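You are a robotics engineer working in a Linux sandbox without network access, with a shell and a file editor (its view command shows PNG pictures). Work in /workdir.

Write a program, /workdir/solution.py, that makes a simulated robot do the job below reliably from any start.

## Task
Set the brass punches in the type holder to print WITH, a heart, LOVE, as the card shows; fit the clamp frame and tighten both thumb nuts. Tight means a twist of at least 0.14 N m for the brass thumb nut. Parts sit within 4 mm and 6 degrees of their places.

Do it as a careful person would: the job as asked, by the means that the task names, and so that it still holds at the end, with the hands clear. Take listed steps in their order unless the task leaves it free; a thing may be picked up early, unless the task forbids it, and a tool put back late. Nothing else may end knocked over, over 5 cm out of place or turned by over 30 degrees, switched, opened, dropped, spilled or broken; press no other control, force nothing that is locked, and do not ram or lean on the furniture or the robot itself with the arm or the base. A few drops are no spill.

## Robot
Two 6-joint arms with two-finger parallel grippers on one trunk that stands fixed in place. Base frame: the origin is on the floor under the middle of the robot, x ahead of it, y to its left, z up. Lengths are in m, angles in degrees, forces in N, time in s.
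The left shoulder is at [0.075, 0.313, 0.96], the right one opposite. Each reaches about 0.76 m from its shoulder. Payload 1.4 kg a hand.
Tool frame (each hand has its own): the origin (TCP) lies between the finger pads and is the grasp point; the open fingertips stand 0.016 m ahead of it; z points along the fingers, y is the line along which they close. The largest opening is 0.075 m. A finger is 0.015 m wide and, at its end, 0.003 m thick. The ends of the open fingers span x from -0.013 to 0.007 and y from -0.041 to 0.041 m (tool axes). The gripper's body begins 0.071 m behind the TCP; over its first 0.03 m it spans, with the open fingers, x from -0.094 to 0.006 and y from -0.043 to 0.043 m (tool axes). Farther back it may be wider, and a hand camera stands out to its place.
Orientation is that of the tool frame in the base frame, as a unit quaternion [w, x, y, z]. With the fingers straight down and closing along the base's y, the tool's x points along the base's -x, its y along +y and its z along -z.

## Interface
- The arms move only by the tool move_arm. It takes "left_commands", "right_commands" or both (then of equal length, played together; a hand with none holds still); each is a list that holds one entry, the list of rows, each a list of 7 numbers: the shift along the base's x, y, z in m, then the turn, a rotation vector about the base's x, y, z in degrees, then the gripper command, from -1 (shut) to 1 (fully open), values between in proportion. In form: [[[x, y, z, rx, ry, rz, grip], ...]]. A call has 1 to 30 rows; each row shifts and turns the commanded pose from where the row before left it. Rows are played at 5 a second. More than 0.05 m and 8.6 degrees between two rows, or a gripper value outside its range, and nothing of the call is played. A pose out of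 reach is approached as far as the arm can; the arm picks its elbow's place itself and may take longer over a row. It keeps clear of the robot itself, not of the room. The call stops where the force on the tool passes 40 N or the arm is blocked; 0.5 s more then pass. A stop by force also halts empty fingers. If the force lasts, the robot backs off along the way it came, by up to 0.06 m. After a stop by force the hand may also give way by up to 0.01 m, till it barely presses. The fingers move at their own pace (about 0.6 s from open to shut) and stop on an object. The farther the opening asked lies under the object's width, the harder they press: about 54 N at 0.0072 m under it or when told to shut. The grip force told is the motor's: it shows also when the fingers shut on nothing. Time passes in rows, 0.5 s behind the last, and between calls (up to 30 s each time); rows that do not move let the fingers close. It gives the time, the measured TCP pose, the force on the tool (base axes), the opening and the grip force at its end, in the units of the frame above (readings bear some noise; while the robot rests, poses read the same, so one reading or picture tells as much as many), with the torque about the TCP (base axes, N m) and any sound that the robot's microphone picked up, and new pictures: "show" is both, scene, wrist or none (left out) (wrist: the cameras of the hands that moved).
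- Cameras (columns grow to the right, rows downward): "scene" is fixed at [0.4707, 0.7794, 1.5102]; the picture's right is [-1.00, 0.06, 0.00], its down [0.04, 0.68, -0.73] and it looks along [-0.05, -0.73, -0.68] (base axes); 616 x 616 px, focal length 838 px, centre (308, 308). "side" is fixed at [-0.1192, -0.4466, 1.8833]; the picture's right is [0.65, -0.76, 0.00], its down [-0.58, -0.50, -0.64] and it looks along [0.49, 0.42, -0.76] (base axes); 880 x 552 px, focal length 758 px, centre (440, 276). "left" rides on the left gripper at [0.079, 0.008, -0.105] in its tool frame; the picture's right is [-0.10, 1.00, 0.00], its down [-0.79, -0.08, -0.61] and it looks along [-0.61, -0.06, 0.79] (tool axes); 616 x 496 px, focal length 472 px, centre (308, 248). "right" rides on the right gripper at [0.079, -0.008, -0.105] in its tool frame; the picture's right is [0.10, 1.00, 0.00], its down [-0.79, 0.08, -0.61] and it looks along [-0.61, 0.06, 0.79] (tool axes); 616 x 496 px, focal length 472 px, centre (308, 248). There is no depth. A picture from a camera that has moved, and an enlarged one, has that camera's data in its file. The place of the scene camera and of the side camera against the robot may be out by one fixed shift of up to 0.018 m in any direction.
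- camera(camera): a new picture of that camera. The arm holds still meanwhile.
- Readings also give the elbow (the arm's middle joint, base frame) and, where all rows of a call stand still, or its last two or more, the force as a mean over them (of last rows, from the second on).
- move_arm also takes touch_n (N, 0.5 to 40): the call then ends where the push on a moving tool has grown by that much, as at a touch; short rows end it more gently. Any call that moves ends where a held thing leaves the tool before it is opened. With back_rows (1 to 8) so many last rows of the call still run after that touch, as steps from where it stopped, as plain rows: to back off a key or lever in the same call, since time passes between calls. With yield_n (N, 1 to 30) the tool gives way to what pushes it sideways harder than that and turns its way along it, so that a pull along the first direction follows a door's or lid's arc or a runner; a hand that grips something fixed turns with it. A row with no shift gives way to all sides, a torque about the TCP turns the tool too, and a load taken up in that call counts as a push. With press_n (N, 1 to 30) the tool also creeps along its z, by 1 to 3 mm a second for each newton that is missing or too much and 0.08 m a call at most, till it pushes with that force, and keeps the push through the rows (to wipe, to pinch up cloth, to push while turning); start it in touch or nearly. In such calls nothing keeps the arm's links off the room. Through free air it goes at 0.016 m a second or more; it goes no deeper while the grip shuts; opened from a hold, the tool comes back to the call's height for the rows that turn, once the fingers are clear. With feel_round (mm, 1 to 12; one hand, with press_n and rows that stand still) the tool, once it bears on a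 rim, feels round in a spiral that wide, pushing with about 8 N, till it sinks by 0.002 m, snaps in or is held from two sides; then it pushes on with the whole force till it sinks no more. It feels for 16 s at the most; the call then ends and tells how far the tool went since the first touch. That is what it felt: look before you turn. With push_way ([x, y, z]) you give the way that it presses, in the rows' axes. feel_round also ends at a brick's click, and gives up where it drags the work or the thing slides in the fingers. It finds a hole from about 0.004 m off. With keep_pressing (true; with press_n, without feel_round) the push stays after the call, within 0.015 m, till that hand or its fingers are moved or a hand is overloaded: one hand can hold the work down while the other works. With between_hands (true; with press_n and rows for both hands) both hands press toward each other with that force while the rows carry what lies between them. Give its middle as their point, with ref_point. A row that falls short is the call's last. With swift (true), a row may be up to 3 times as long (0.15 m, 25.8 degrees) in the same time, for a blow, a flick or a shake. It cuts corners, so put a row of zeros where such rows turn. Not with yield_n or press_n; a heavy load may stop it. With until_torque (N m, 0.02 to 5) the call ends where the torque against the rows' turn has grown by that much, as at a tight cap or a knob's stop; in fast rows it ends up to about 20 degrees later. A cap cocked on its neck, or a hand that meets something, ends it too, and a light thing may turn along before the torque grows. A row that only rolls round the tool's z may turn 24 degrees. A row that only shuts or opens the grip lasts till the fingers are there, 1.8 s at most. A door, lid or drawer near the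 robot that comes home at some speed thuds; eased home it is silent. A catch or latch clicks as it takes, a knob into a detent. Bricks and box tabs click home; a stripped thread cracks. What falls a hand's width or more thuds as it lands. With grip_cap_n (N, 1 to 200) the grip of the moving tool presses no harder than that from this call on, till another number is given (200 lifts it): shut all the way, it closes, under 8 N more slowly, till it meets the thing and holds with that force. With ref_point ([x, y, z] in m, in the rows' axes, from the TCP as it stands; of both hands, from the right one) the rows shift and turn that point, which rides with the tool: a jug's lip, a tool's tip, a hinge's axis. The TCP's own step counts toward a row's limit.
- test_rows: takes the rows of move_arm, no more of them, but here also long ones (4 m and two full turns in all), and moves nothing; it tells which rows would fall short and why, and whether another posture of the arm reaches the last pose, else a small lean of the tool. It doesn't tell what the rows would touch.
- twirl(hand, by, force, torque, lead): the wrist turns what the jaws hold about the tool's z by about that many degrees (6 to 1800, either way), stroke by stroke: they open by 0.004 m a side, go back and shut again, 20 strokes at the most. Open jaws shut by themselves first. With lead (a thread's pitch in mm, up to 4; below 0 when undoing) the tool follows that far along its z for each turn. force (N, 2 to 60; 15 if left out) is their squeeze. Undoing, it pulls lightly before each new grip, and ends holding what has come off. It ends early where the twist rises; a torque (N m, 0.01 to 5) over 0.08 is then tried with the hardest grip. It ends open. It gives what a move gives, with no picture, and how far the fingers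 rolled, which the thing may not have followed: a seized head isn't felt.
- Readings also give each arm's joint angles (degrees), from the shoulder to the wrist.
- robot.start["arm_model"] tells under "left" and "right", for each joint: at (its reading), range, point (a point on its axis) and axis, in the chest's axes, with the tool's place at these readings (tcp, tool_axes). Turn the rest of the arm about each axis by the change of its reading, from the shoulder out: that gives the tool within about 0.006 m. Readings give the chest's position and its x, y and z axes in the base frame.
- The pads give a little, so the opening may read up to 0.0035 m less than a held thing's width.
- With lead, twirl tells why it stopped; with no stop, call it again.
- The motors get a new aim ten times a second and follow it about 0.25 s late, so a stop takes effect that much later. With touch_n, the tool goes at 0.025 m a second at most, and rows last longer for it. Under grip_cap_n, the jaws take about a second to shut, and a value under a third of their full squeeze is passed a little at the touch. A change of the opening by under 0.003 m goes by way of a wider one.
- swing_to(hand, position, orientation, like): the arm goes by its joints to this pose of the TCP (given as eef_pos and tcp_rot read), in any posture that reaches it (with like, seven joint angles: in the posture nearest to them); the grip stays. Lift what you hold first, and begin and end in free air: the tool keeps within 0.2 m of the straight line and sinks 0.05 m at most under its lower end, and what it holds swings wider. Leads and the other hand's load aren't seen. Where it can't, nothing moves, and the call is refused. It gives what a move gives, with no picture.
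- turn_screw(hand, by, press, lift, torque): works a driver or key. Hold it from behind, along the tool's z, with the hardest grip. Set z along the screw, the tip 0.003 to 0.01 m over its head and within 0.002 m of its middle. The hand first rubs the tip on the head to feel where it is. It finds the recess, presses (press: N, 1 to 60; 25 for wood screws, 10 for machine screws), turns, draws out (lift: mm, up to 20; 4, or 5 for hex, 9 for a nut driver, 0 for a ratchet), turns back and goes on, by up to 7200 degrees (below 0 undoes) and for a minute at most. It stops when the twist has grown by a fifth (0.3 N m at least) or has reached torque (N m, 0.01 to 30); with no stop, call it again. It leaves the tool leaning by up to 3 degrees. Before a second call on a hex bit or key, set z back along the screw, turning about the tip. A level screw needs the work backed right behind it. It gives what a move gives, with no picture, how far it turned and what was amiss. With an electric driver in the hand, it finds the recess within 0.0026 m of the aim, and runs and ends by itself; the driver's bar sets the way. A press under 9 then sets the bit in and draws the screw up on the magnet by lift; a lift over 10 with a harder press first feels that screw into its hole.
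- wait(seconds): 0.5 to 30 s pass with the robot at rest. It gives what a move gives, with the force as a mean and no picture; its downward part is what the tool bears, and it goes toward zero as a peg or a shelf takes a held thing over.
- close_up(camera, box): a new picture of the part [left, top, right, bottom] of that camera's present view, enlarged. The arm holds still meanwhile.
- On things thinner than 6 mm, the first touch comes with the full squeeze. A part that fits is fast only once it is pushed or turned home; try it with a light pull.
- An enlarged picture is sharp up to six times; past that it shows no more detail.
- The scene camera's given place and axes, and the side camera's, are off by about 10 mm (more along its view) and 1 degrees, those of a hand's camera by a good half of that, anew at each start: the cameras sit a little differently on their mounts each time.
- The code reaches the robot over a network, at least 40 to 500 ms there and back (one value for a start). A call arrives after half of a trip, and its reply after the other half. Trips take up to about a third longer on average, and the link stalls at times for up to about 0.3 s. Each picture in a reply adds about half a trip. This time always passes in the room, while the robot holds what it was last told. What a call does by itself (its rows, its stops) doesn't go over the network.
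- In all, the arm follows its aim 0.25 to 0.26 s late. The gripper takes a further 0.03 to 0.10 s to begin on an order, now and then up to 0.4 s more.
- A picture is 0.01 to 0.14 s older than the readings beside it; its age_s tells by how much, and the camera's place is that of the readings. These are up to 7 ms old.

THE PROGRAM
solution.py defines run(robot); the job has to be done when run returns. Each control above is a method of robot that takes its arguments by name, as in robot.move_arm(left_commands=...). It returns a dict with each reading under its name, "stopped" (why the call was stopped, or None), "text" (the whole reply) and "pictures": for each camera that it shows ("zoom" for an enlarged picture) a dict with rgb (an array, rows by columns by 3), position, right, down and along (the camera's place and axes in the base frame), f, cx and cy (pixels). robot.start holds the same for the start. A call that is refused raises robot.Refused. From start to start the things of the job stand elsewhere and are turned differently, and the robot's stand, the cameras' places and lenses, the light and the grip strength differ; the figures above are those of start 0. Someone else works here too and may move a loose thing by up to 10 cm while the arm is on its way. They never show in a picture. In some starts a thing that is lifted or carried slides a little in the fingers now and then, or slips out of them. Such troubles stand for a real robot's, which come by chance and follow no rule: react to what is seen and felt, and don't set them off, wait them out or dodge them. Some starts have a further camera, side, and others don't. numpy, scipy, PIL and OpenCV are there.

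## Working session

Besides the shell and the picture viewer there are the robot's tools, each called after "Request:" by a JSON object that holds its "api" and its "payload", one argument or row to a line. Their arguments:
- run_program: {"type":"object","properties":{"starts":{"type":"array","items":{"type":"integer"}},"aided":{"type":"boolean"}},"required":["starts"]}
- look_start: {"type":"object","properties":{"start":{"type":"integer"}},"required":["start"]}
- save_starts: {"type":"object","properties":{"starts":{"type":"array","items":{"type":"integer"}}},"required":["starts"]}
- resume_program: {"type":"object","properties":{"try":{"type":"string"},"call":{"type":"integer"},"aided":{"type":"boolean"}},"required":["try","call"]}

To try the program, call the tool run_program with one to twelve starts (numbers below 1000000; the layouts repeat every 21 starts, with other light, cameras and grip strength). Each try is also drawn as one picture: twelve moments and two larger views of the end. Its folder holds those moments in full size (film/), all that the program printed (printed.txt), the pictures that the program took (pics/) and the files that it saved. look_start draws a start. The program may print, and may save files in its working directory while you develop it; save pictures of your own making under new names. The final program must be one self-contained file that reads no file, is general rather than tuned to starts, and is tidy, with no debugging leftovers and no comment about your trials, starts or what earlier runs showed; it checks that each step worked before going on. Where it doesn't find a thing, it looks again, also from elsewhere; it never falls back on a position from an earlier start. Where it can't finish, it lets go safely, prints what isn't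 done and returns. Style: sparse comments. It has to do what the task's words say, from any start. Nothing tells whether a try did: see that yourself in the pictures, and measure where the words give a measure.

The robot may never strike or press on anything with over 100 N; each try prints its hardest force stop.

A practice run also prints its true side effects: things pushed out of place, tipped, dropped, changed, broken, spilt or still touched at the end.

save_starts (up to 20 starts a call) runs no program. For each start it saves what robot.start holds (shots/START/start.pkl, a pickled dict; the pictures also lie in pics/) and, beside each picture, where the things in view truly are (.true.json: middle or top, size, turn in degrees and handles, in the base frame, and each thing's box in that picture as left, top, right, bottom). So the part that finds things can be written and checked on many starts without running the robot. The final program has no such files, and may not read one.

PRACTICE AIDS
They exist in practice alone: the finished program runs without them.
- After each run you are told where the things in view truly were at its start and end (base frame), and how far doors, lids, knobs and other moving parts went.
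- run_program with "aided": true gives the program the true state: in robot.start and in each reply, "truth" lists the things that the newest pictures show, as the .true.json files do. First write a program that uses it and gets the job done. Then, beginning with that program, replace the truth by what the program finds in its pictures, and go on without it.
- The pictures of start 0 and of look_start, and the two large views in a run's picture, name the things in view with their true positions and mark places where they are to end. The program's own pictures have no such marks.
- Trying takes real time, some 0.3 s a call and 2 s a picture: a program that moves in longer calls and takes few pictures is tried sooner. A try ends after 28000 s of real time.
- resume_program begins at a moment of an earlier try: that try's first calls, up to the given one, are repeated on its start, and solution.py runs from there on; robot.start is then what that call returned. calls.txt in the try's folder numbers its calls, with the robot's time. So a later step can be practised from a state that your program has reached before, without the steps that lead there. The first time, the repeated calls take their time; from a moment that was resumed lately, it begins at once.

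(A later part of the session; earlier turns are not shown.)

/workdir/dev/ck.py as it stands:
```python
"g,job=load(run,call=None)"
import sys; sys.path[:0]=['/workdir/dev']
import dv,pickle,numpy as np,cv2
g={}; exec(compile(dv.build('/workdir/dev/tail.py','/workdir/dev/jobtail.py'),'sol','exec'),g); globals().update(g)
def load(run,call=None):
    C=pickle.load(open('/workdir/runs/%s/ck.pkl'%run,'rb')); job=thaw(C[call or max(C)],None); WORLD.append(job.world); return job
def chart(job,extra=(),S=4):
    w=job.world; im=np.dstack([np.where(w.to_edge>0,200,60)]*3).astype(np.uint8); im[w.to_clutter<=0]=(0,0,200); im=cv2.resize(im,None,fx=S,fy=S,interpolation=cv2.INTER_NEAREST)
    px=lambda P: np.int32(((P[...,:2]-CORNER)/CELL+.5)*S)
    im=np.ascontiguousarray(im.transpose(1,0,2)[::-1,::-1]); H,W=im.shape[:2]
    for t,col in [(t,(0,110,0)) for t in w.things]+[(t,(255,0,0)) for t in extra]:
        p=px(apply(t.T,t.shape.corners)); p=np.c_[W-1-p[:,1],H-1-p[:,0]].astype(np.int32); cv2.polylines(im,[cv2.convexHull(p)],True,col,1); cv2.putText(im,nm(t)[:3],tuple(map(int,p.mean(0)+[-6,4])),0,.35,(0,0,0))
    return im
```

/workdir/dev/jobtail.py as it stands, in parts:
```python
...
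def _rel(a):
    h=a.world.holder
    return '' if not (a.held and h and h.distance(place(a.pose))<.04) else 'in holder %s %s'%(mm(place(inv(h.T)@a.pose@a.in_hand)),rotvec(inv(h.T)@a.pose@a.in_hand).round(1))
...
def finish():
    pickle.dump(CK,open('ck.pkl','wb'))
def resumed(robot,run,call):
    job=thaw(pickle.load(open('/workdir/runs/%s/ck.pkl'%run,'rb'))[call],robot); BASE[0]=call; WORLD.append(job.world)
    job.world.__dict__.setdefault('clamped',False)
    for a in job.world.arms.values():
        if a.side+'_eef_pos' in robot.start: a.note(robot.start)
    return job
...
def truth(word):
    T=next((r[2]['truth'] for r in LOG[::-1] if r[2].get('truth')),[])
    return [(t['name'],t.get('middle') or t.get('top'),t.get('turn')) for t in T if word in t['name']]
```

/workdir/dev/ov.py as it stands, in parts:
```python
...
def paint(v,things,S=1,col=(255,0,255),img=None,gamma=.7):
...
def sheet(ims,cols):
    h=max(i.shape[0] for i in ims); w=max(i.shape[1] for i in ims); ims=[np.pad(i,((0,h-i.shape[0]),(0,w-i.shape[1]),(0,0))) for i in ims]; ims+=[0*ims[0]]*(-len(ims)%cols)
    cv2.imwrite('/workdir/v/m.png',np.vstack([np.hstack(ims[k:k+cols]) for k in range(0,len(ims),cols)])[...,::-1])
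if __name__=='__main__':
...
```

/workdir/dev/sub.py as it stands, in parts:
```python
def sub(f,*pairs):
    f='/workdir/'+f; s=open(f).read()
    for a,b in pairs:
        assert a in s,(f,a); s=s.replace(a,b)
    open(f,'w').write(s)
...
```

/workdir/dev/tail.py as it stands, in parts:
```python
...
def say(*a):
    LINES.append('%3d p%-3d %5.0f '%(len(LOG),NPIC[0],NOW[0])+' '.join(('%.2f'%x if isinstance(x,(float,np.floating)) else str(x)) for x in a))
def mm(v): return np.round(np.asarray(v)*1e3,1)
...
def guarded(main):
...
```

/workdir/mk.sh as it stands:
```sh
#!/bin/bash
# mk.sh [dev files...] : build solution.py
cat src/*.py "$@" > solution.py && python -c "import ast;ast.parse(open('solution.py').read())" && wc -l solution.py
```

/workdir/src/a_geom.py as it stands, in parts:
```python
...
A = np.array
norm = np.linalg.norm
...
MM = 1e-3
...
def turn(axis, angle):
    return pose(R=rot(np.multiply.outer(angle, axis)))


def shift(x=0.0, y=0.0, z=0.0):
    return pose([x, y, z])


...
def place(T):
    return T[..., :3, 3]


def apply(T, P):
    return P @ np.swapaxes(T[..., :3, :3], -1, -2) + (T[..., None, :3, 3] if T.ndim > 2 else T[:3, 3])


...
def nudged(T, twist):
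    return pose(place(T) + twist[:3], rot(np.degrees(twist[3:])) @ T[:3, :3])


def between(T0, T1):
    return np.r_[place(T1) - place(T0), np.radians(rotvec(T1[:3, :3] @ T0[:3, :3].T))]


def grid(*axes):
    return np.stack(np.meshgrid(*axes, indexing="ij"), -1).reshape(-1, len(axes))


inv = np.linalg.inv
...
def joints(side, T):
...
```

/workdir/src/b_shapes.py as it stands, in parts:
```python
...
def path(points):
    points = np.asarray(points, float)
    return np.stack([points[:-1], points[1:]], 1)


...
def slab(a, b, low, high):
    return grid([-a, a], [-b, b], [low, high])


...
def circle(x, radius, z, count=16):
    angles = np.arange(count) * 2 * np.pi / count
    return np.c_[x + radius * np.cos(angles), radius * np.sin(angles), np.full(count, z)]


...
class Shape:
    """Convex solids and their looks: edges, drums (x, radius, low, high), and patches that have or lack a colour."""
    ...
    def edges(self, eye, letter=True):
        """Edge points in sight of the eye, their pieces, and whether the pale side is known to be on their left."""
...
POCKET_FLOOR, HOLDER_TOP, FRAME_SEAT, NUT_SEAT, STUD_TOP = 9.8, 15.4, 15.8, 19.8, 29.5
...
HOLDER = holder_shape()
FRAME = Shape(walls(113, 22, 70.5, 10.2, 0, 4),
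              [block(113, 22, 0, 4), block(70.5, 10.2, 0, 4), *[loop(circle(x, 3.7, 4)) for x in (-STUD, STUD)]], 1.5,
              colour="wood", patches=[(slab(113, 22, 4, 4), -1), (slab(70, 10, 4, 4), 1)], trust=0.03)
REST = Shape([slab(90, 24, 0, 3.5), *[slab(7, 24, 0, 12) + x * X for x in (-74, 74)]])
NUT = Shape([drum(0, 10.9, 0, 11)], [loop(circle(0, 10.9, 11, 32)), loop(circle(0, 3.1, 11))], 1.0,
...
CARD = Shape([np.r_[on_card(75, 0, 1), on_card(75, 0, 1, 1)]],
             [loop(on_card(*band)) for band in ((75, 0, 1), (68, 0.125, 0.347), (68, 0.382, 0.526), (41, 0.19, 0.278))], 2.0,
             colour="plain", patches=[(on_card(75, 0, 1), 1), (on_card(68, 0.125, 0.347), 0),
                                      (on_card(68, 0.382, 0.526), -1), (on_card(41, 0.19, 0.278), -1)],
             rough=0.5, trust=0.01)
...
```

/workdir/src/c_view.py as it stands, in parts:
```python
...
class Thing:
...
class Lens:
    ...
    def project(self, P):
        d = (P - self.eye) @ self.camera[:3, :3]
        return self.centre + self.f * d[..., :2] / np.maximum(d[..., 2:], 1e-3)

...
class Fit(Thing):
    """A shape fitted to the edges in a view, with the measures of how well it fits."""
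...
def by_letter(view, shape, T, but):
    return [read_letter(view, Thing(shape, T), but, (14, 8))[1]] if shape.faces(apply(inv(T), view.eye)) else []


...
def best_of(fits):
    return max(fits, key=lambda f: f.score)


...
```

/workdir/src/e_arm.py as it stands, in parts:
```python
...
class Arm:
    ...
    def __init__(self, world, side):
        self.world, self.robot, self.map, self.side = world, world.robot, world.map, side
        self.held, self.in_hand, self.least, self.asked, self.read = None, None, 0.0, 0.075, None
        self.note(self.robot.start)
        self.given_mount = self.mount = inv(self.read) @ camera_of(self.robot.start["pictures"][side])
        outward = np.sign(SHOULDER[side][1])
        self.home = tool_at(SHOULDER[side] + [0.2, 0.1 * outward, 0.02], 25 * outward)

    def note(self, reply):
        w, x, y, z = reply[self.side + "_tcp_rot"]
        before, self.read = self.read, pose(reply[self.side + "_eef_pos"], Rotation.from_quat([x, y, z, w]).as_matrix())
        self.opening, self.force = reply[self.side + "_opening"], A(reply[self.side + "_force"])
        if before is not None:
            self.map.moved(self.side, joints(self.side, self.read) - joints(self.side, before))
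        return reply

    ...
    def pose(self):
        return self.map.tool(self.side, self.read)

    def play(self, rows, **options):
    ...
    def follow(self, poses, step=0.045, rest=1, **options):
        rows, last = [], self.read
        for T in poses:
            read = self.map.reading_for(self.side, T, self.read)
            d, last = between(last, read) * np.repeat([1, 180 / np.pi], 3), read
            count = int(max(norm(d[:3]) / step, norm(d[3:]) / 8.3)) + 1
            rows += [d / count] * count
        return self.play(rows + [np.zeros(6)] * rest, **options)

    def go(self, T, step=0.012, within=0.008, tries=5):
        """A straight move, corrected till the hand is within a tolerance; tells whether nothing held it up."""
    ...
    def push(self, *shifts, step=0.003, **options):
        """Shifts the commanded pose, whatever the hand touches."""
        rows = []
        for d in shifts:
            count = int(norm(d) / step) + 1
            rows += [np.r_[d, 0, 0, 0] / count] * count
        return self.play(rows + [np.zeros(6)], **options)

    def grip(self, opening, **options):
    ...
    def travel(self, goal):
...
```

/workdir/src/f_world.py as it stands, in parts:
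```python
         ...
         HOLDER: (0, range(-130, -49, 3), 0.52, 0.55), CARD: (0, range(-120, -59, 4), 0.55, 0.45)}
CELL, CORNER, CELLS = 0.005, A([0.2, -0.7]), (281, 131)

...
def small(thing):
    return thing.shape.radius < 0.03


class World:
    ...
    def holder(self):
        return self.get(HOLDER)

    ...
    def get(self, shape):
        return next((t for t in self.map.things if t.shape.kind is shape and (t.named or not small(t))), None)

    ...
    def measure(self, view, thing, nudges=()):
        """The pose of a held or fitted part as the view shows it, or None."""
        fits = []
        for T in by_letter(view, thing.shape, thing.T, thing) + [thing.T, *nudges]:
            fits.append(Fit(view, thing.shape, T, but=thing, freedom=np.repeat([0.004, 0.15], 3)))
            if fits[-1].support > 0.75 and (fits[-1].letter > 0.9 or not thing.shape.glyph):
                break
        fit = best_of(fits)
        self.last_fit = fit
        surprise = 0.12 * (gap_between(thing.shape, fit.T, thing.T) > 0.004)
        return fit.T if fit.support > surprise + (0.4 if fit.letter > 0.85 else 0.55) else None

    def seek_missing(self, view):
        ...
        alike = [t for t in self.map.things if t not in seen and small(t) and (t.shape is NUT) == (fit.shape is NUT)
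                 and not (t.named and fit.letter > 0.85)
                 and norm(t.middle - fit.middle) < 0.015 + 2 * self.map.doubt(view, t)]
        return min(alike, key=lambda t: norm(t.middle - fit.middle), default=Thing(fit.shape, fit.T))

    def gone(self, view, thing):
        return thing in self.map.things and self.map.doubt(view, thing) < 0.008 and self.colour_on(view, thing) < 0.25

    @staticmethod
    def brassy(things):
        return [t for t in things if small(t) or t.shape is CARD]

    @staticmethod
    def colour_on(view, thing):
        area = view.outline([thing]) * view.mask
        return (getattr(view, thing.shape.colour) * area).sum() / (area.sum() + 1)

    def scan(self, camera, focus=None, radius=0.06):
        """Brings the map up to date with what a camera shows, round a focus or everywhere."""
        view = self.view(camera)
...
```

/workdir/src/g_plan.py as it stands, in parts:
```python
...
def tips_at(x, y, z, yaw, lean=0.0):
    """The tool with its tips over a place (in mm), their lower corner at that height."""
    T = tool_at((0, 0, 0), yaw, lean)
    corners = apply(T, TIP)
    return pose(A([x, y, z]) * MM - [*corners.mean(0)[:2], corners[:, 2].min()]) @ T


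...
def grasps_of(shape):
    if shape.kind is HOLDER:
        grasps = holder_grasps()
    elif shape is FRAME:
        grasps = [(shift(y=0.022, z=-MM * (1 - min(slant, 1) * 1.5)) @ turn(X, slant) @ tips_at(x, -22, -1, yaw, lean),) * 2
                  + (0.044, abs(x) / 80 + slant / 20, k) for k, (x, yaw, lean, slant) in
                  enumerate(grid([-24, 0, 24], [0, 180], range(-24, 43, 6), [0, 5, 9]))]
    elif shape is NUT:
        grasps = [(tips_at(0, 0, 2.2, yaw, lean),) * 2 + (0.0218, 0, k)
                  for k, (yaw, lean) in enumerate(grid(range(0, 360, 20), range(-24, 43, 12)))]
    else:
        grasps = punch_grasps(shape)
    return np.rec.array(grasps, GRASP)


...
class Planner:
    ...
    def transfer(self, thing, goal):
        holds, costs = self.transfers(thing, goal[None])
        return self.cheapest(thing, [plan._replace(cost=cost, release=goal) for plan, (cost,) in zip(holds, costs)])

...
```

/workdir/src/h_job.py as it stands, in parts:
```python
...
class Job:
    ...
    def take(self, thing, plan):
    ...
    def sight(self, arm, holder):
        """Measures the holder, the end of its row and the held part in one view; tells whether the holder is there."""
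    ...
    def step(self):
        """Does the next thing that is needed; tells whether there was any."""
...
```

```bash
cd /workdir; cat > v/q2.py <<'E'
import sys; sys.path[:0]=['/workdir/dev']
from ck import *
L,S=pickle.load(open('/workdir/runs/%s/log.pkl'%sys.argv[1],'rb'))
def rd(r):
    w,x,y,z=r['right_tcp_rot']; return pose(r['right_eef_pos'],Rotation.from_quat([x,y,z,w]).as_matrix())
cmd=None; prev=None
for i,(n,k,r) in enumerate(L):
    if 'right_eef_pos' not in r: continue
    T=rd(r)
    if n=='move_arm' and 'right_commands' in k and int(sys.argv[2])<=i<int(sys.argv[3]):
        rows=A(k['right_commands'][0]); C=prev.copy()
        for row in rows: C=nudged(C,np.r_[row[:3],np.radians(row[3:6])])
        print(i+1,len(rows),'cmd',mm(rows[:,:3].sum(0)),'got',mm(place(T)-place(prev)),'dq cmd',(joints('right',C)-joints('right',prev)).round(2),'got',(joints('right',T)-joints('right',prev)).round(2),'F',A(r['right_force']).round())
    prev=T
E
python v/q2.py 021_start1 17 29;python v/q2.py 021_start1 53 61; python - <<'E'
import pickle
L,S=pickle.load(open('/workdir/runs/021_start1/log.pkl','rb')); print(L[20][2]['text'])
E
```

```text
18 3 cmd [  0.7  -1.6 -14.8] got [  2.   -1.1 -15.2] dq cmd [-0.65  4.26 -2.7   1.59  0.81 -0.89] got [-0.65  4.28 -2.71  1.24  0.91 -0.86] F [-5.  0. -1.]
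19 2 cmd [-1.  -0.7  0.9] got [-0.7 -1.4 -0.2] dq cmd [-0.01 -0.09 -0.01  0.35 -0.16 -0.02] got [-0.17 -0.06  0.18 -0.01 -0.07 -0.17] F [ 3.  1. -3.]
20 2 cmd [-0.5  2.3  1.2] got [-0.1  2.   1.5] dq cmd [ 0.41 -0.05 -0.18  0.35 -0.08  0.18] got [ 0.33  0.07 -0.46  0.64  0.01 -0.01] F [-2. -1. -2.]
21 2 cmd [-0.4  0.2 -0.5] got [-0.8  2.  -0.8] dq cmd [ 0.08 -0.1   0.29 -0.31 -0.09  0.19] got [ 0.35  0.08  0.09 -0.1  -0.02  0.27] F [-4. -1. -2.]
22 2 cmd [ 0.5 -3.4  0.2] got [-1.6 -3.6 -0.7] dq cmd [-0.52 -0.16  0.19 -0.21 -0.08 -0.13] got [-0.52 -0.29  0.68 -0.37 -0.04 -0.12] F [ 3.  1. -4.]
24 2 cmd [ 1.4 -3.  -3.2] got [ 2.1 -2.6 -3.3] dq cmd [-0.47 -0.63  1.65 -2.33 -0.08 -0.4 ] got [-0.54 -0.11  0.86 -1.69  0.12 -0.1 ] F [ 4.  2. -3.]
25 2 cmd [-0.8  1.3  0.2] got [-1.2  0.5 -0.1] dq cmd [ 0.34 -0.54  0.79 -0.65 -0.17 -0.3 ] got [ 0.19 -0.54  0.87 -0.63 -0.1  -0.53] F [ 5. -0. -4.]
26 2 cmd [ 0.2  0.8 -0.2] got [1.3 0.6 0.5] dq cmd [ 0.15  0.09 -0.1  -0.02 -0.07  0.27] got [ 0.2  -0.18  0.13 -0.38 -0.28 -0.02] F [-3. -0. -2.]
27 2 cmd [-1.1 -1.1 -0.8] got [-0.4 -1.4  0.3] dq cmd [-0.3   0.29 -0.23  0.4   0.28  0.28] got [-0.32 -0.01 -0.06  0.2   0.19  0.08] F [-2. -0. -1.]
28 2 cmd [-0.8  1.4 -0.9] got [ 0.1  0.4 -0.3] dq cmd [ 0.19  0.27 -0.16  0.2   0.11  0.21] got [ 0.08  0.15 -0.15  0.09 -0.05  0.15] F [-0. -0. -0.]
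29 9 cmd [  0.    0.  -22.7] got [ -2.8  -0.7 -11.8] dq cmd [ 0.    2.72  1.53 -4.26  0.    0.  ] got [ 0.26  1.25  1.24 -2.07 -0.61  0.27] F [ 1.  3. 22.]
54 2 cmd [-1.3 -1.6 -0.9] got [-1.  -1.6 -0.7] dq cmd [ 0.02  0.15  0.12  0.04 -0.52  0.36] got [-0.02  0.46 -0.4   0.57 -0.47  0.32] F [-5. -1. -1.]
56 2 cmd [-0.6  0.2 -5.2] got [-1.4  0.1 -5.3] dq cmd [ 0.06  0.28  0.87 -1.37 -0.02  0.02] got [ 0.05  0.11  1.17 -1.54  0.01 -0.03] F [-0.  0. -0.]
57 2 cmd [0.8 0.1 0.2] got [ 0.3 -0.5 -0.5] dq cmd [ 0.02  0.17 -0.33  0.2  -0.04  0.06] got [-0.09  0.11 -0.06 -0.06 -0.    0.07] F [-4.  0. -1.]
58 2 cmd [0.5 0.7 0.8] got [1.6 0.8 0.3] dq cmd [ 0.11  0.05 -0.27  0.25 -0.03  0.  ] got [ 0.06  0.18 -0.41  0.13  0.05 -0.1 ] F [-4. -1. -2.]
59 2 cmd [-0.9 -0.1  0.8] got [0.  0.2 0.1] dq cmd [ 0.05 -0.2   0.14  0.12 -0.09  0.11] got [ 0.03 -0.01 -0.02  0.02  0.    0.03] F [-3. -2. -2.]
60 2 cmd [-0.9 -0.3  0.7] got [ 0.3 -0.3  1.7] dq cmd [ 0.02 -0.2   0.16  0.1  -0.1   0.08] got [ 0.1   0.05 -0.45  0.57 -0.35  0.27] F [-6. -1. -1.]
61 9 cmd [  0.    0.  -23.4] got [ -3.   -1.7 -12.6] dq cmd [ 0.    2.79  1.52 -4.31  0.    0.  ] got [ 0.2   1.32  1.36 -2.27 -0.85  0.56] F [-0.  3. 22.]
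t: 949.8
left_eef_pos: [0.2532, 0.3963, 0.9795]
left_tcp_rot: [-0.002, -0.222, 0.975, 0.003]
left_force: [0.1, 0.1, 0.6]
left_moment: [-0.01, 0.0, 0.02]
left_opening: 0.029
left_grip_force: 0.1
left_joint angles: [-26.2, -2.6, 0.0, 107.2, 75.4, 90.4, -0.5]
left_elbow: [0.0668, 0.3039, 1.224]
right_eef_pos: [0.4021, -0.2641, 0.8126]
right_tcp_rot: [-0.03, -0.631, 0.772, 0.063]
right_force: [-4.5, -0.6, -2.1]
right_moment: [0.04, -0.01, 0.01]
right_opening: 0.0436
right_grip_force: 54.1
right_joint angles: [10.5, 34.2, 0.0, 99.5, 52.8, 85.3, -68.3]
right_elbow: [0.2262, -0.2688, 1.178]
right joints allow a turn about the tool's z of: [190.0, -40.0]
chest position: [0.0, -0.0, 0.96]
chest axes: [[1.0, 0.0, 0.0], [0.0, 1.0, 0.0], [0.0, 0.0, 1.0]]
```

```bash
cd /workdir; python - <<'E'
import sys; sys.path[:0]=['/workdir/dev']
from sub import *
import pickle
L,S=pickle.load(open('/workdir/runs/021_start1/log.pkl','rb')); print([t for t in L[1][2]['truth'] if 'frame' in t['name']])
sub('src/b_shapes.py',("REST = Shape(","FULL_ROW = Shape([slab(69, 13, HOLDER_TOP, POCKET_FLOOR + 6), slab(69, 9, HOLDER_TOP, POCKET_FLOOR + 24)])\nREST = Shape("))
sub('src/f_world.py',("""    @staticmethod
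    def brassy(things):
        return [t for t in things if small(t) or t.shape is CARD]
""","""    def brassy(self, things):
        rows = [Thing(FULL_ROW, t.T) for t in things if t.shape is self.base is not HOLDER]
        return rows + [t for t in things if small(t) or t.shape is CARD]
"""),
("""        fits = []
        for T in by_letter(view, thing.shape, thing.T, thing) + [thing.T, *nudges]:
            fits.append(Fit(view, thing.shape, T, but=thing, freedom=np.repeat([0.004, 0.15], 3)))
            if fits[-1].support > 0.75 and (fits[-1].letter > 0.9 or not thing.shape.glyph):
                break
        fit = best_of(fits)
""","""        fits = []
        for T in by_letter(view, thing.shape, thing.T, thing) + [thing.T, *nudges]:
            fits.append(Fit(view, thing.shape, T, but=thing, freedom=np.repeat([0.004, 0.15], 3)))
            if fits[-1].support > 0.75 and (fits[-1].letter > 0.9 or not thing.shape.glyph):
                break
        fit = best_of(fits)
        if not small(thing):
            level = Fit(view, thing.shape, thing.T, but=thing, freedom=LEVEL)
            fit = level if level.support > fit.support - 0.1 else fit
"""),
("CELL, CORNER, CELLS =","LEVEL = A([0.003, 0.003, 0.0002, 0.002, 0.002, 0.03])\nCELL, CORNER, CELLS ="))
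sub('src/g_plan.py',("""        grasps = [(shift(y=0.022, z=-MM * (1 - min(slant, 1) * 1.5)) @ turn(X, slant) @ tips_at(x, -22, -1, yaw, lean),) * 2
                  + (0.044, abs(x) / 80 + slant / 20, k) for k, (x, yaw, lean, slant) in
                  enumerate(grid([-24, 0, 24], [0, 180], range(-24, 43, 6), [0, 5, 9]))]
""","""        choices = grid([-24, 0, 24], [0, 180], range(-24, 43, 6), [0, 5, 9])
        grasps = [(shift(0, 0.022, MM / 2 if slant else -MM) @ turn(X, slant) @ tips_at(x if yaw else -x, -22, -1, yaw, lean),) * 2
                  + (0.044, (24 - x) / 120 + slant / 20, k) for k, (x, yaw, lean, slant) in enumerate(choices)]
"""))
sub('src/e_arm.py',("        rows, last = [], self.read\n","        rows, last, self.ahead = [], pose(self.ahead) @ self.read, 0 * X\n"),
("""        rows = []
        for d in shifts:
            count = int(norm(d) / step) + 1
            rows += [np.r_[d, 0, 0, 0] / count] * count
        return self.play(rows + [np.zeros(6)], **options)
""","""        rows, aim = [], place(self.read) + self.ahead + sum(shifts)
        for d in shifts:
            count = int(norm(d) / step) + 1
            rows += [np.r_[d, 0, 0, 0] / count] * count
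        reply = self.play(rows + [np.zeros(6)], **options)
        self.ahead = (aim - place(self.read)) * (not reply["stopped"] and not options)
        return reply
"""),
("        self.note(self.robot.start)\n","        self.ahead = 0 * X\n        self.note(self.robot.start)\n"))
sub('dev/jobtail.py',("        if a.side+'_eef_pos'","        a.__dict__.setdefault('ahead',0*X)\n        if a.side+'_eef_pos'"))
E
cat > dev/y4.py <<'E'
def main(robot):
    job=resumed(robot,'018_start1',593); w=job.world
    try:
        job.step(); holder,frame=w.holder,w.get(FRAME); seat=shift(z=FRAME_SEAT*MM)
        plan=job.planner.transfer(frame, holder.T @ shift(z=0.004) @ seat); job.take(frame,plan); arm=plan.arm
        tool = lambda x,y,up: holder.T @ shift(x*MM,y*MM,up) @ seat @ inv(arm.in_hand)
        def tr():
            f=truth('clamp')[0]; h=truth('type holder')[0]; d=A(f[1])-h[1]; say('   TRUE',mm(holder.T[:3,:3].T@d+[0,0,.0148-.002]),f[2],h[2],_rel(arm))
        arm.travel(tool(0,0,.04))
        for x,y in ((0,0),(3,0),(-3,1),(1,-2.5)):
            job.sight(arm,holder); tr(); arm.go(tool(0,0,.026),within=.001); job.sight(arm,holder); tr()
            arm.go(tool(x,y,.021),within=.0008)
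            r=arm.play([np.zeros(6)]*30,press_n=8,feel_round=5,push_way=[0,0,-1]); say('felt',arm.force,_rel(arm))
            job.sight(arm,holder); tr()
            arm.go(shift(z=.024)@arm.pose,step=.006); arm.go(tool(0,0,.035))
    finally: finish()
run=guarded(main)
E
./mk.sh dev/tail.py dev/jobtail.py dev/y4.py
```

```text
[{'name': 'clamp frame', 'centre': [0.349, -0.13, 0.774], 'size': [0.226, 0.044, 0.004], 'yaw': -92.0, 'tilt': 0, 'foot_top_z': [0.772, 0.776]}, {'name': 'frame rest', 'centre': [0.349, -0.13, 0.766], 'size': [0.18, 0.048, 0.012], 'yaw': -92.0, 'tilt': 0, 'foot_top_z': [0.76, 0.772]}]
1906 solution.py
```

Request:
{"api": "resume_program", "payload": {
  "try": "018_start1",
  "call": 593,
  "aided": true
}}

```text
start 1: the program ran to its end; ended at 937 s after 13 calls; force stops 0; side effects: type frame is still touched; picture: runs/022_start1/film.png
truly, at the start (base frame, m): type holder middle [0.476, -0.111, 0.775], turned 76.0 degrees; letter w punch middle [0.338, 0.228, 0.772], turned -92.0 degrees; letter i punch middle [0.298, 0.162, 0.772], turned -170.0 degrees; letter t punch middle [0.502, 0.239, 0.772], turned 32.0 degrees; letter h punch middle [0.417, 0.142, 0.782], turned 116.0 degrees; heart punch middle [0.455, 0.272, 0.772], turned 20.0 degrees; letter l punch middle [0.332, 0.171, 0.783], turned 28.0 degrees; letter o punch middle [0.376, 0.036, 0.783], turned 38.0 degrees; letter v punch middle [0.297, 0.022, 0.772], turned 113.0 degrees; letter e punch middle [0.434, 0.219, 0.772], turned 173.0 degrees; clamp frame middle [0.349, -0.13, 0.774], turned -92.0 degrees; brass thumb nut middle [0.574, -0.041, 0.765], turned -87.0 degrees; brass thumb nut middle [0.324, -0.345, 0.765], turned -121.0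 degrees; letter n punch middle [0.418, 0.081, 0.78], turned -90.0 degrees; type board middle [0.418, 0.1, 0.765], turned -90.0 degrees; letter a punch middle [0.48, 0.157, 0.78], turned -90.0 degrees
truly, at the end (base frame, m): type holder middle [0.402, -0.263, 0.775], turned 78.0 degrees; letter w punch middle [0.391, -0.32, 0.782], turned -102.0 degrees; letter i punch middle [0.394, -0.305, 0.782], turned -102.0 degrees; letter t punch middle [0.396, -0.293, 0.782], turned -102.0 degrees; letter h punch middle [0.399, -0.278, 0.782], turned 78.0 degrees; heart punch middle [0.402, -0.263, 0.782], turned -102.0 degrees; letter l punch middle [0.406, -0.249, 0.782], turned -102.0 degrees; letter o punch middle [0.409, -0.235, 0.782], turned 78.0 degrees; letter v punch middle [0.412, -0.219, 0.782], turned -102.0 degrees; letter e punch middle [0.415, -0.205, 0.782], turned -102.0 degrees; clamp frame middle [0.402, -0.264, 0.82], turned -102.0 degrees; brass thumb nut middle [0.574, -0.041, 0.765], turned -87.0 degrees; brass thumb nut middle [0.324, -0.345, 0.765], turned -121.0 degrees; setting card middle [0.49, -0.344, 0.815], turned -90.0 degrees; frame rest middle [0.349, -0.13, 0.766], turned -92.0 degrees; plywood plaque middle [0.615, -0.33, 0.764], turned -102.0 degrees
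Traceback (most recent call last):
  File "solution.py", line 1829, in run
    try: main(Spy(robot))
         ~~~~^^^^^^^^^^^^
  File "solution.py", line 1900, in main
    job.sight(arm,holder); tr(); arm.go(tool(0,0,.026),within=.001); job.sight(arm,holder); tr()
                           ~~^^
  File "solution.py", line 1897, in tr
    f=truth('clamp')[0]; h=truth('type holder')[0]; d=A(f[1])-h[1]; say('   TRUE',mm(holder.T[:3,:3].T@d+[0,0,.0148-.002]),f[2],h[2],_rel(arm))
                                                      ~~~~~~~^~~~~
TypeError: unsupported operand type(s) for -: 'NoneType' and 'NoneType'

calls 13 pics 3 t 937.0 cpu 2
```

```bash
cd /workdir; cut -c1-400 runs/022_start1/trace.txt | grep -v "MAP\|dq\|saw r holder" | head -90
```

```text
  0 p0       0 CK 593
  2 p1     922   saw r frame [ 355.5 -130.1  772. ] yaw -92.7 tilt 0.0 d [ 0.  0. -0.] sup 0.68 tint 0.34 let 0.00 sh 0.27
  2 p1     922   row 9 [np.float64(57.7), np.float64(42.6), np.float64(30.6), np.float64(14.4), np.float64(-1.1), np.float64(-16.2), np.float64(-31.4), np.float64(-47.6), np.float64(-61.6)]
  2 p1     922 TAKE frame [ 355.5 -130.1  772. ] yaw -92.7 tilt 0.0 right lean 0 slant 0 w44.0 sp56 k192 c0.26 -> [ 408.3 -262.8  779.8] yaw -102.0 tilt 0.0
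  4 p2     926   saw r frame [ 355.3 -129.3  772. ] yaw -92.7 tilt 0.0 d [-0.2  0.7 -0. ] sup 0.93 tint 0.61 let 0.00 sh 0.82
  6 p2     928     go True n 2 err [0.5 0.1 0. ] 0.2 F [-0. -0.  1.] 
  9 p2     932     go True n 3 err [ 0.1 -0.3 -0.7] 0.3 F [-2. -0. -1.] 
 11 p2     935     push [[0.0, 0.0, 28.0]] F [-1.  1. -4.] 
 11 p2     935   took op 43.60
 13 p3     937   hold True d [-1.   0.2  0. ] [-0.  -0.  -0.4] sup 0.70 let 0.00 sh 0.73
 13 p3     937 Traceback (most recent call last):
  File "solution.py", line 1829, in run
    try: main(Spy(robot))
         ~~~~^^^^^^^^^^^^
  File "solution.py", line 1900, in main
    job.sight(arm,holder); tr(); arm.go(tool(0,0,.026),within=.001); job.sight(arm,holder); tr()
                           ~~^^
  File "solution.py", line 1897, in tr
    f=truth('clamp')[0]; h=truth('type holder')[0]; d=A(f[1])-h[1]; say('   TRUE',mm(holder.T[:3,:3].T@d+[0,0,.0148-.002]),f[2],h[2],_rel(arm))
                                                      ~~~~~~~^~~~~
TypeError: unsupported operand type(s) for -: 'NoneType' and 'NoneType'
```

```bash
cd /workdir; sed -i "s/t.get('middle') or t.get('top'),t.get('turn'))/t.get('centre'),t.get('yaw'),t.get('tilt'))/" dev/jobtail.py; sed -i "s/f\[2\],h\[2\],_rel/f[2:],h[2],_rel/; s/f=truth('clamp')\[0\]; h=truth('type holder')\[0\];/f=(truth('clamp')+[(0,[0,0,0],0,0)])[0]; h=(truth('type holder')+[(0,[.402,-.263,.775],0,0)])[0];/" dev/y4.py; ./mk.sh dev/tail.py dev/jobtail.py dev/y4.py
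```

```text
1906 solution.py
```

Request:
{"api": "resume_program", "payload": {
  "try": "018_start1",
  "call": 593,
  "aided": true
}}

```text
start 1: the program ran to its end; ended at 1036 s after 56 calls; force stops 0; side effects: type frame is still touched; picture: runs/023_start1/film.png
truly, at the start (base frame, m): type holder middle [0.476, -0.111, 0.775], turned 76.0 degrees; letter w punch middle [0.338, 0.228, 0.772], turned -92.0 degrees; letter i punch middle [0.298, 0.162, 0.772], turned -170.0 degrees; letter t punch middle [0.502, 0.239, 0.772], turned 32.0 degrees; letter h punch middle [0.417, 0.142, 0.782], turned 116.0 degrees; heart punch middle [0.455, 0.272, 0.772], turned 20.0 degrees; letter l punch middle [0.332, 0.171, 0.783], turned 28.0 degrees; letter o punch middle [0.376, 0.036, 0.783], turned 38.0 degrees; letter v punch middle [0.297, 0.022, 0.772], turned 113.0 degrees; letter e punch middle [0.434, 0.219, 0.772], turned 173.0 degrees; clamp frame middle [0.349, -0.13, 0.774], turned -92.0 degrees; brass thumb nut middle [0.574, -0.041, 0.765], turned -87.0 degrees; brass thumb nut middle [0.324, -0.345, 0.765], turned -121.0 degrees; letter n punch middle [0.418, 0.081, 0.78], turned -90.0 degrees; type board middle [0.418, 0.1, 0.765], turned -90.0 degrees; letter a punch middle [0.48, 0.157, 0.78], turned -90.0 degrees
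truly, at the end (base frame, m): type holder middle [0.402, -0.263, 0.775], turned 78.0 degrees; letter w punch middle [0.391, -0.32, 0.782], turned -102.0 degrees; letter i punch middle [0.394, -0.303, 0.782], turned -102.0 degrees; letter t punch middle [0.397, -0.292, 0.782], turned -102.0 degrees; letter h punch middle [0.4, -0.277, 0.782], turned 78.0 degrees; heart punch middle [0.403, -0.261, 0.782], turned -102.0 degrees; letter l punch middle [0.406, -0.247, 0.782], turned -102.0 degrees; letter o punch middle [0.409, -0.233, 0.782], turned 78.0 degrees; letter v punch middle [0.412, -0.217, 0.782], turned -102.0 degrees; letter e punch middle [0.415, -0.203, 0.782], turned -102.0 degrees; clamp frame middle [0.404, -0.267, 0.812], turned -102.0 degrees; brass thumb nut middle [0.574, -0.041, 0.765], turned -87.0 degrees; brass thumb nut middle [0.324, -0.345, 0.765], turned -121.0 degrees; setting card middle [0.49, -0.344, 0.815], turned -90.0 degrees; frame rest middle [0.349, -0.131, 0.766], turned -92.0 degrees; plywood plaque middle [0.615, -0.33, 0.764], turned -102.0 degrees
calls 56 pics 14 t 1035.5 cpu 7
```

```bash
cd /workdir; cut -c1-400 runs/023_start1/trace.txt | grep -v "MAP\|dq\|saw r holder" | tail -n +9| head -70
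```

```text
 11 p2     934   took op 43.60
 13 p3     936   hold True d [-2.   0.1  1.5] [ 3.3  0.  -0.2] sup 0.78 let 0.00 sh 0.74
 13 p3     936    TRUE [ 0.2 -1.  54.8] (-102.0, 1) 78.00 in holder [-1.4 -2.3 54.4] [ 3.3  0.4 -0.1]
 16 p3     940     go True n 3 err [-0.2 -0.1  0.8] 0.3 F [-3.  0. -3.] in holder [ 0.1 -0.2 42.6] [-0.3  0.   0. ]
 17 p4     940   hold True d [-0.1  0.1  0. ] [ 0. -0. -0.] sup 0.78 let 0.00 sh 0.74
 17 p4     940    TRUE [ 1.5  2.4 42.8] (-102.0, 3) 78.00 in holder [ 0.1  0.2 42.6] [-0.2  0.   0. ]
 21 p4     944     go True n 4 err [ 0.1 -0.3 -0.3] 0.3 F [ 4.  1. -4.] in holder [ 0.2  0.3 36.5] [ 0.3  0.1 -0.1]
 22 p4     962    ## move_arm None ['the right tool went since the first touch: [0.0, 0.0013, 0.0003]']
 22 p4     962 felt [-8.  -2.7  8.4] in holder [-3.1 -1.1 17.7] [-0.2 -1.9 -0.2]
 23 p5     962   hold True d [ 0.3 -0.1  0. ] [ 0.   0.  -0.1] sup 0.93 let 0.00 sh 0.50
 23 p5     962    TRUE [-0.2  1.  18.8] (-102.0, 3) 78.00 in holder [-1.7 -1.3 17.9] [-0.2 -1.9 -0. ]
 24 p5     964     go False n 1 err [ 3.2  3.4 -6.6] 0.9 F [ 1. -3. -4.] in holder [-6.   1.3 35.7] [ 0.1 -1.  -0.2]
 25 p5     966     go True n 1 err [ 1.2  4.9 -0.9] 1.4 F [ 2.  1. -3.] in holder [-5.4  0.3 50.5] [ 0.1  1.3 -0.4]
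 26 p6     966   hold True d [-0.1  0.1  0. ] [ 0.  -0.   0.1] sup 0.72 let 0.00 sh 0.74
 26 p6     966    TRUE [-5.7  2.9 50.8] (-102.0, 4) 78.00 in holder [-5.1  0.5 50.4] [ 0.1  1.3 -0.5]
 28 p6     969     go True n 2 err [-0.   0.  -0.6] 0.2 F [-4. -0. -1.] in holder [-0.  -0.1 41.2] [-0.2 -0.   0.1]
 29 p7     969   hold True d [-0.6 -0.   0.4] [ 0.2 -1.1  0.1] sup 0.80 let 0.00 sh 0.76
 29 p7     969    TRUE [-0.4  2.  41.8] (-102.0, 3) 78.00 in holder [-1.1 -0.2 40.7] [ 0.   1.1 -0.1]
 31 p7     971     go True n 2 err [ 0.   0.  -0.4] 0.4 F [-4. -1. -2.] in holder [ 3.1 -0.  36.3] [ 0.  -0.4  0.1]
 32 p7     981    ## move_arm stopped in row 30 (right hand): it sank and bears again, or is held from two sides; the commanded pose is now the measured one ['the right tool went since the first touch: [-0.0017, 0.0045, -0.0127]', 'stopped in row 30 (right hand): it sank and bears again, or is held from two sides; the commanded pose is now the measured one']
 32 p7     981 felt [-4.9 -0.7  1.4] in holder [-0.3 -1.9 17. ] [ 1.6 -2.1  0.2]
 33 p8     981   hold True d [ 0.9 -0.4  0. ] [-0.  -0.   0.2] sup 0.70 let 0.00 sh 0.61
 33 p8     981    TRUE [-1.  -0.2 19.8] (-102.0, 2) 78.00 in holder [-0.7 -1.5 16.8] [ 1.5 -2.1  0. ]
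 34 p8     984     go True n 1 err [ 0.7  0.7 -2.2] 0.1 F [-0.  1. -5.] in holder [-1.5 -1.  38.5] [ 1.4 -2.1 -0.1]
 35 p8     985     go True n 1 err [-1.1 -1.6  0. ] 0.2 F [ 0.  1. -4.] in holder [ 1.8 -0.8 50.8] [-0.1 -0.1 -0.1]
 36 p9     985   hold True d [ 2.5  0.3 -0.7] [-0.  -3.1  0.1] sup 0.76 let 0.00 sh 0.75
 36 p9     985    TRUE [ 1.7  1.4 52.8] (-102.0, 5) 78.00 in holder [ 4.9 -0.8 51.4] [-0.2  2.9 -0.4]
 38 p9     987     go True n 2 err [-0.2 -0.4  0.1] 0.2 F [-5.  0. -1.] in holder [ 0.4 -0.1 41.9] [0.1 0.1 0.1]
 39 p10    987   hold True d [-0.  0. -0.] [-0. -0.  0.] sup 0.71 let 0.00 sh 0.75
 39 p10    987    TRUE [-2.4  1.5 43.8] (-102.0, 3) 78.00 in holder [ 0.3 -0.  41.8] [0.1 0.1 0. ]
 43 p10    992     go True n 4 err [ 0.  -0.2 -0.3] 0.3 F [ 3.  1. -2.] in holder [-2.8  1.1 36.5] [-0.1 -0.1 -0.2]
 44 p10   1007    ## move_arm stopped in row 30 (right hand): it sank and bears again, or is held from two sides; the commanded pose is now the measured one ['the right tool went since the first touch: [-0.002, -0.0034, -0.0096]', 'stopped in row 30 (right hand): it sank and bears again, or is held from two sides; the commanded pose is now the measured one']
 44 p10   1007 felt [-5.   0.5  0.3] in holder [ 2.7 -0.8 22.2] [-4.3 -0.5 -0.5]
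 45 p11   1007   hold True d [-2.1  0.  -0. ] [-0.6  2.7 -0.2] sup 0.76 let 0.00 sh 0.55
 45 p11   1007    TRUE [-0.2  1.  23.8] (-102.0, 8) 78.00 in holder [ 1.  -0.9 22.1] [-4.9 -3.1 -0.1]
 46 p11   1009     go True n 1 err [ 2.3  0.1 -3.4] 0.4 F [ 0.  0. -5.] in holder [ 0.4  1.3 42.7] [-4.6 -2.9  0.1]
 47 p11   1010     go True n 1 err [-1.1 -0.3  1.4] 0.3 F [ 5.  1. -4.] in holder [ 0.6 -1.1 52.1] [-0.2 -0.2  0.1]
 48 p12   1010   hold True d [-1. -0. -0.] [-0. -0.  0.] sup 0.75 let 0.00 sh 0.76
 48 p12   1010    TRUE [-0.  -0.  52.8] (-102.0, 3) 78.00 in holder [-0.1 -1.8 52.1] [-0.2 -0.2  0.1]
 50 p12   1013     go True n 2 err [0.5 0.5 0.2] 0.2 F [-1. -0. -1.] in holder [-0.5  0.4 42. ] [ 0.1 -0.1  0.2]
 51 p13   1013   hold True d [-0.1 -0.   0. ] [-0. -0.  0.] sup 0.77 let 0.00 sh 0.76
 51 p13   1013    TRUE [ 0.6  2.2 42.8] (-102.0, 2) 78.00 in holder [-0.2  0.  42. ] [ 0.1 -0.1  0.1]
 52 p13   1014     go True n 1 err [ 0.2  0.  -0.2] 0.1 F [0. 0. 0.] in holder [ 1.  -2.3 36.6] [ 0.1 -0.1  0.1]
 53 p13   1032    ## move_arm None ['the right tool went since the first touch: [0.0005, -0.0004, 0.0]']
 53 p13   1032 felt [-4.5  3.3  7.6] in holder [ 2.1 -1.  18.5] [ 0.1  1.  -0.2]
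 54 p14   1032   hold True d [ 0.6 -0.  -0.2] [ 0.2  2.6 -0.2] sup 0.90 let 0.00 sh 0.60
 54 p14   1032    TRUE [ 0.8  1.2 19.8] (-102.0, 2) 78.00 in holder [-0.1 -1.2 18.6] [ 0.4 -1.6  0.2]
 55 p14   1034     go True n 1 err [-1.9 -1.2 -5. ] 0.5 F [ 1.  0. -5.] in holder [ 1.5 -2.9 37.5] [-0.  -1.9  0.3]
 56 p14   1036     go True n 1 err [ 0.5 -1.2 -0.9] 0.8 F [-0.  1. -5.] in holder [ 1.3  0.7 49.5] [-0.1 -0.8 -0. ]
```

```bash
cd /workdir; cat > v/q3.py <<'E'
import sys; sys.path[:0]=['/workdir/dev']
from ov import *
v=load('023_start1',3); fr=[t for t in v.things if t.shape is FRAME][0]
print(inv(v.hand.T)@fr.T)
lev=Fit(v,FRAME,fr.T,but=fr,freedom=LEVEL); lo=Fit(v,FRAME,fr.T,but=fr,freedom=np.repeat([.004,.15],3))
for f in (lev,lo): print(f.support,between(fr.T,f.T)*np.repeat([1e3,57.3],3))
im=paint(v,[],3,gamma=.9)
P=apply(lev.T,FRAME.edges(apply(inv(lev.T),v.eye))[0])
for u in (v.project(P)+.5)*3-.5:
    if abs(u).max()<1e4: cv2.circle(im,(int(round(u[0])),int(round(u[1]))),1,(255,0,255),-1)
cv2.imwrite('/workdir/v/m.png',im[:,500:1450,::-1])
E
python v/q3.py
```

```text
[[ 1.     -0.     -0.     -0.0233]
 [-0.     -1.      0.     -0.    ]
 [-0.     -0.     -1.      0.014 ]
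 [ 0.      0.      0.      1.    ]]
0.5814174655114759 [-0.2751 -0.0464 -0.001  -0.0002 -0.0003  0.1305]
0.7781476415129738 [ 0.3547  1.9306 -1.4902 -0.7166 -3.2727  0.1306]
```

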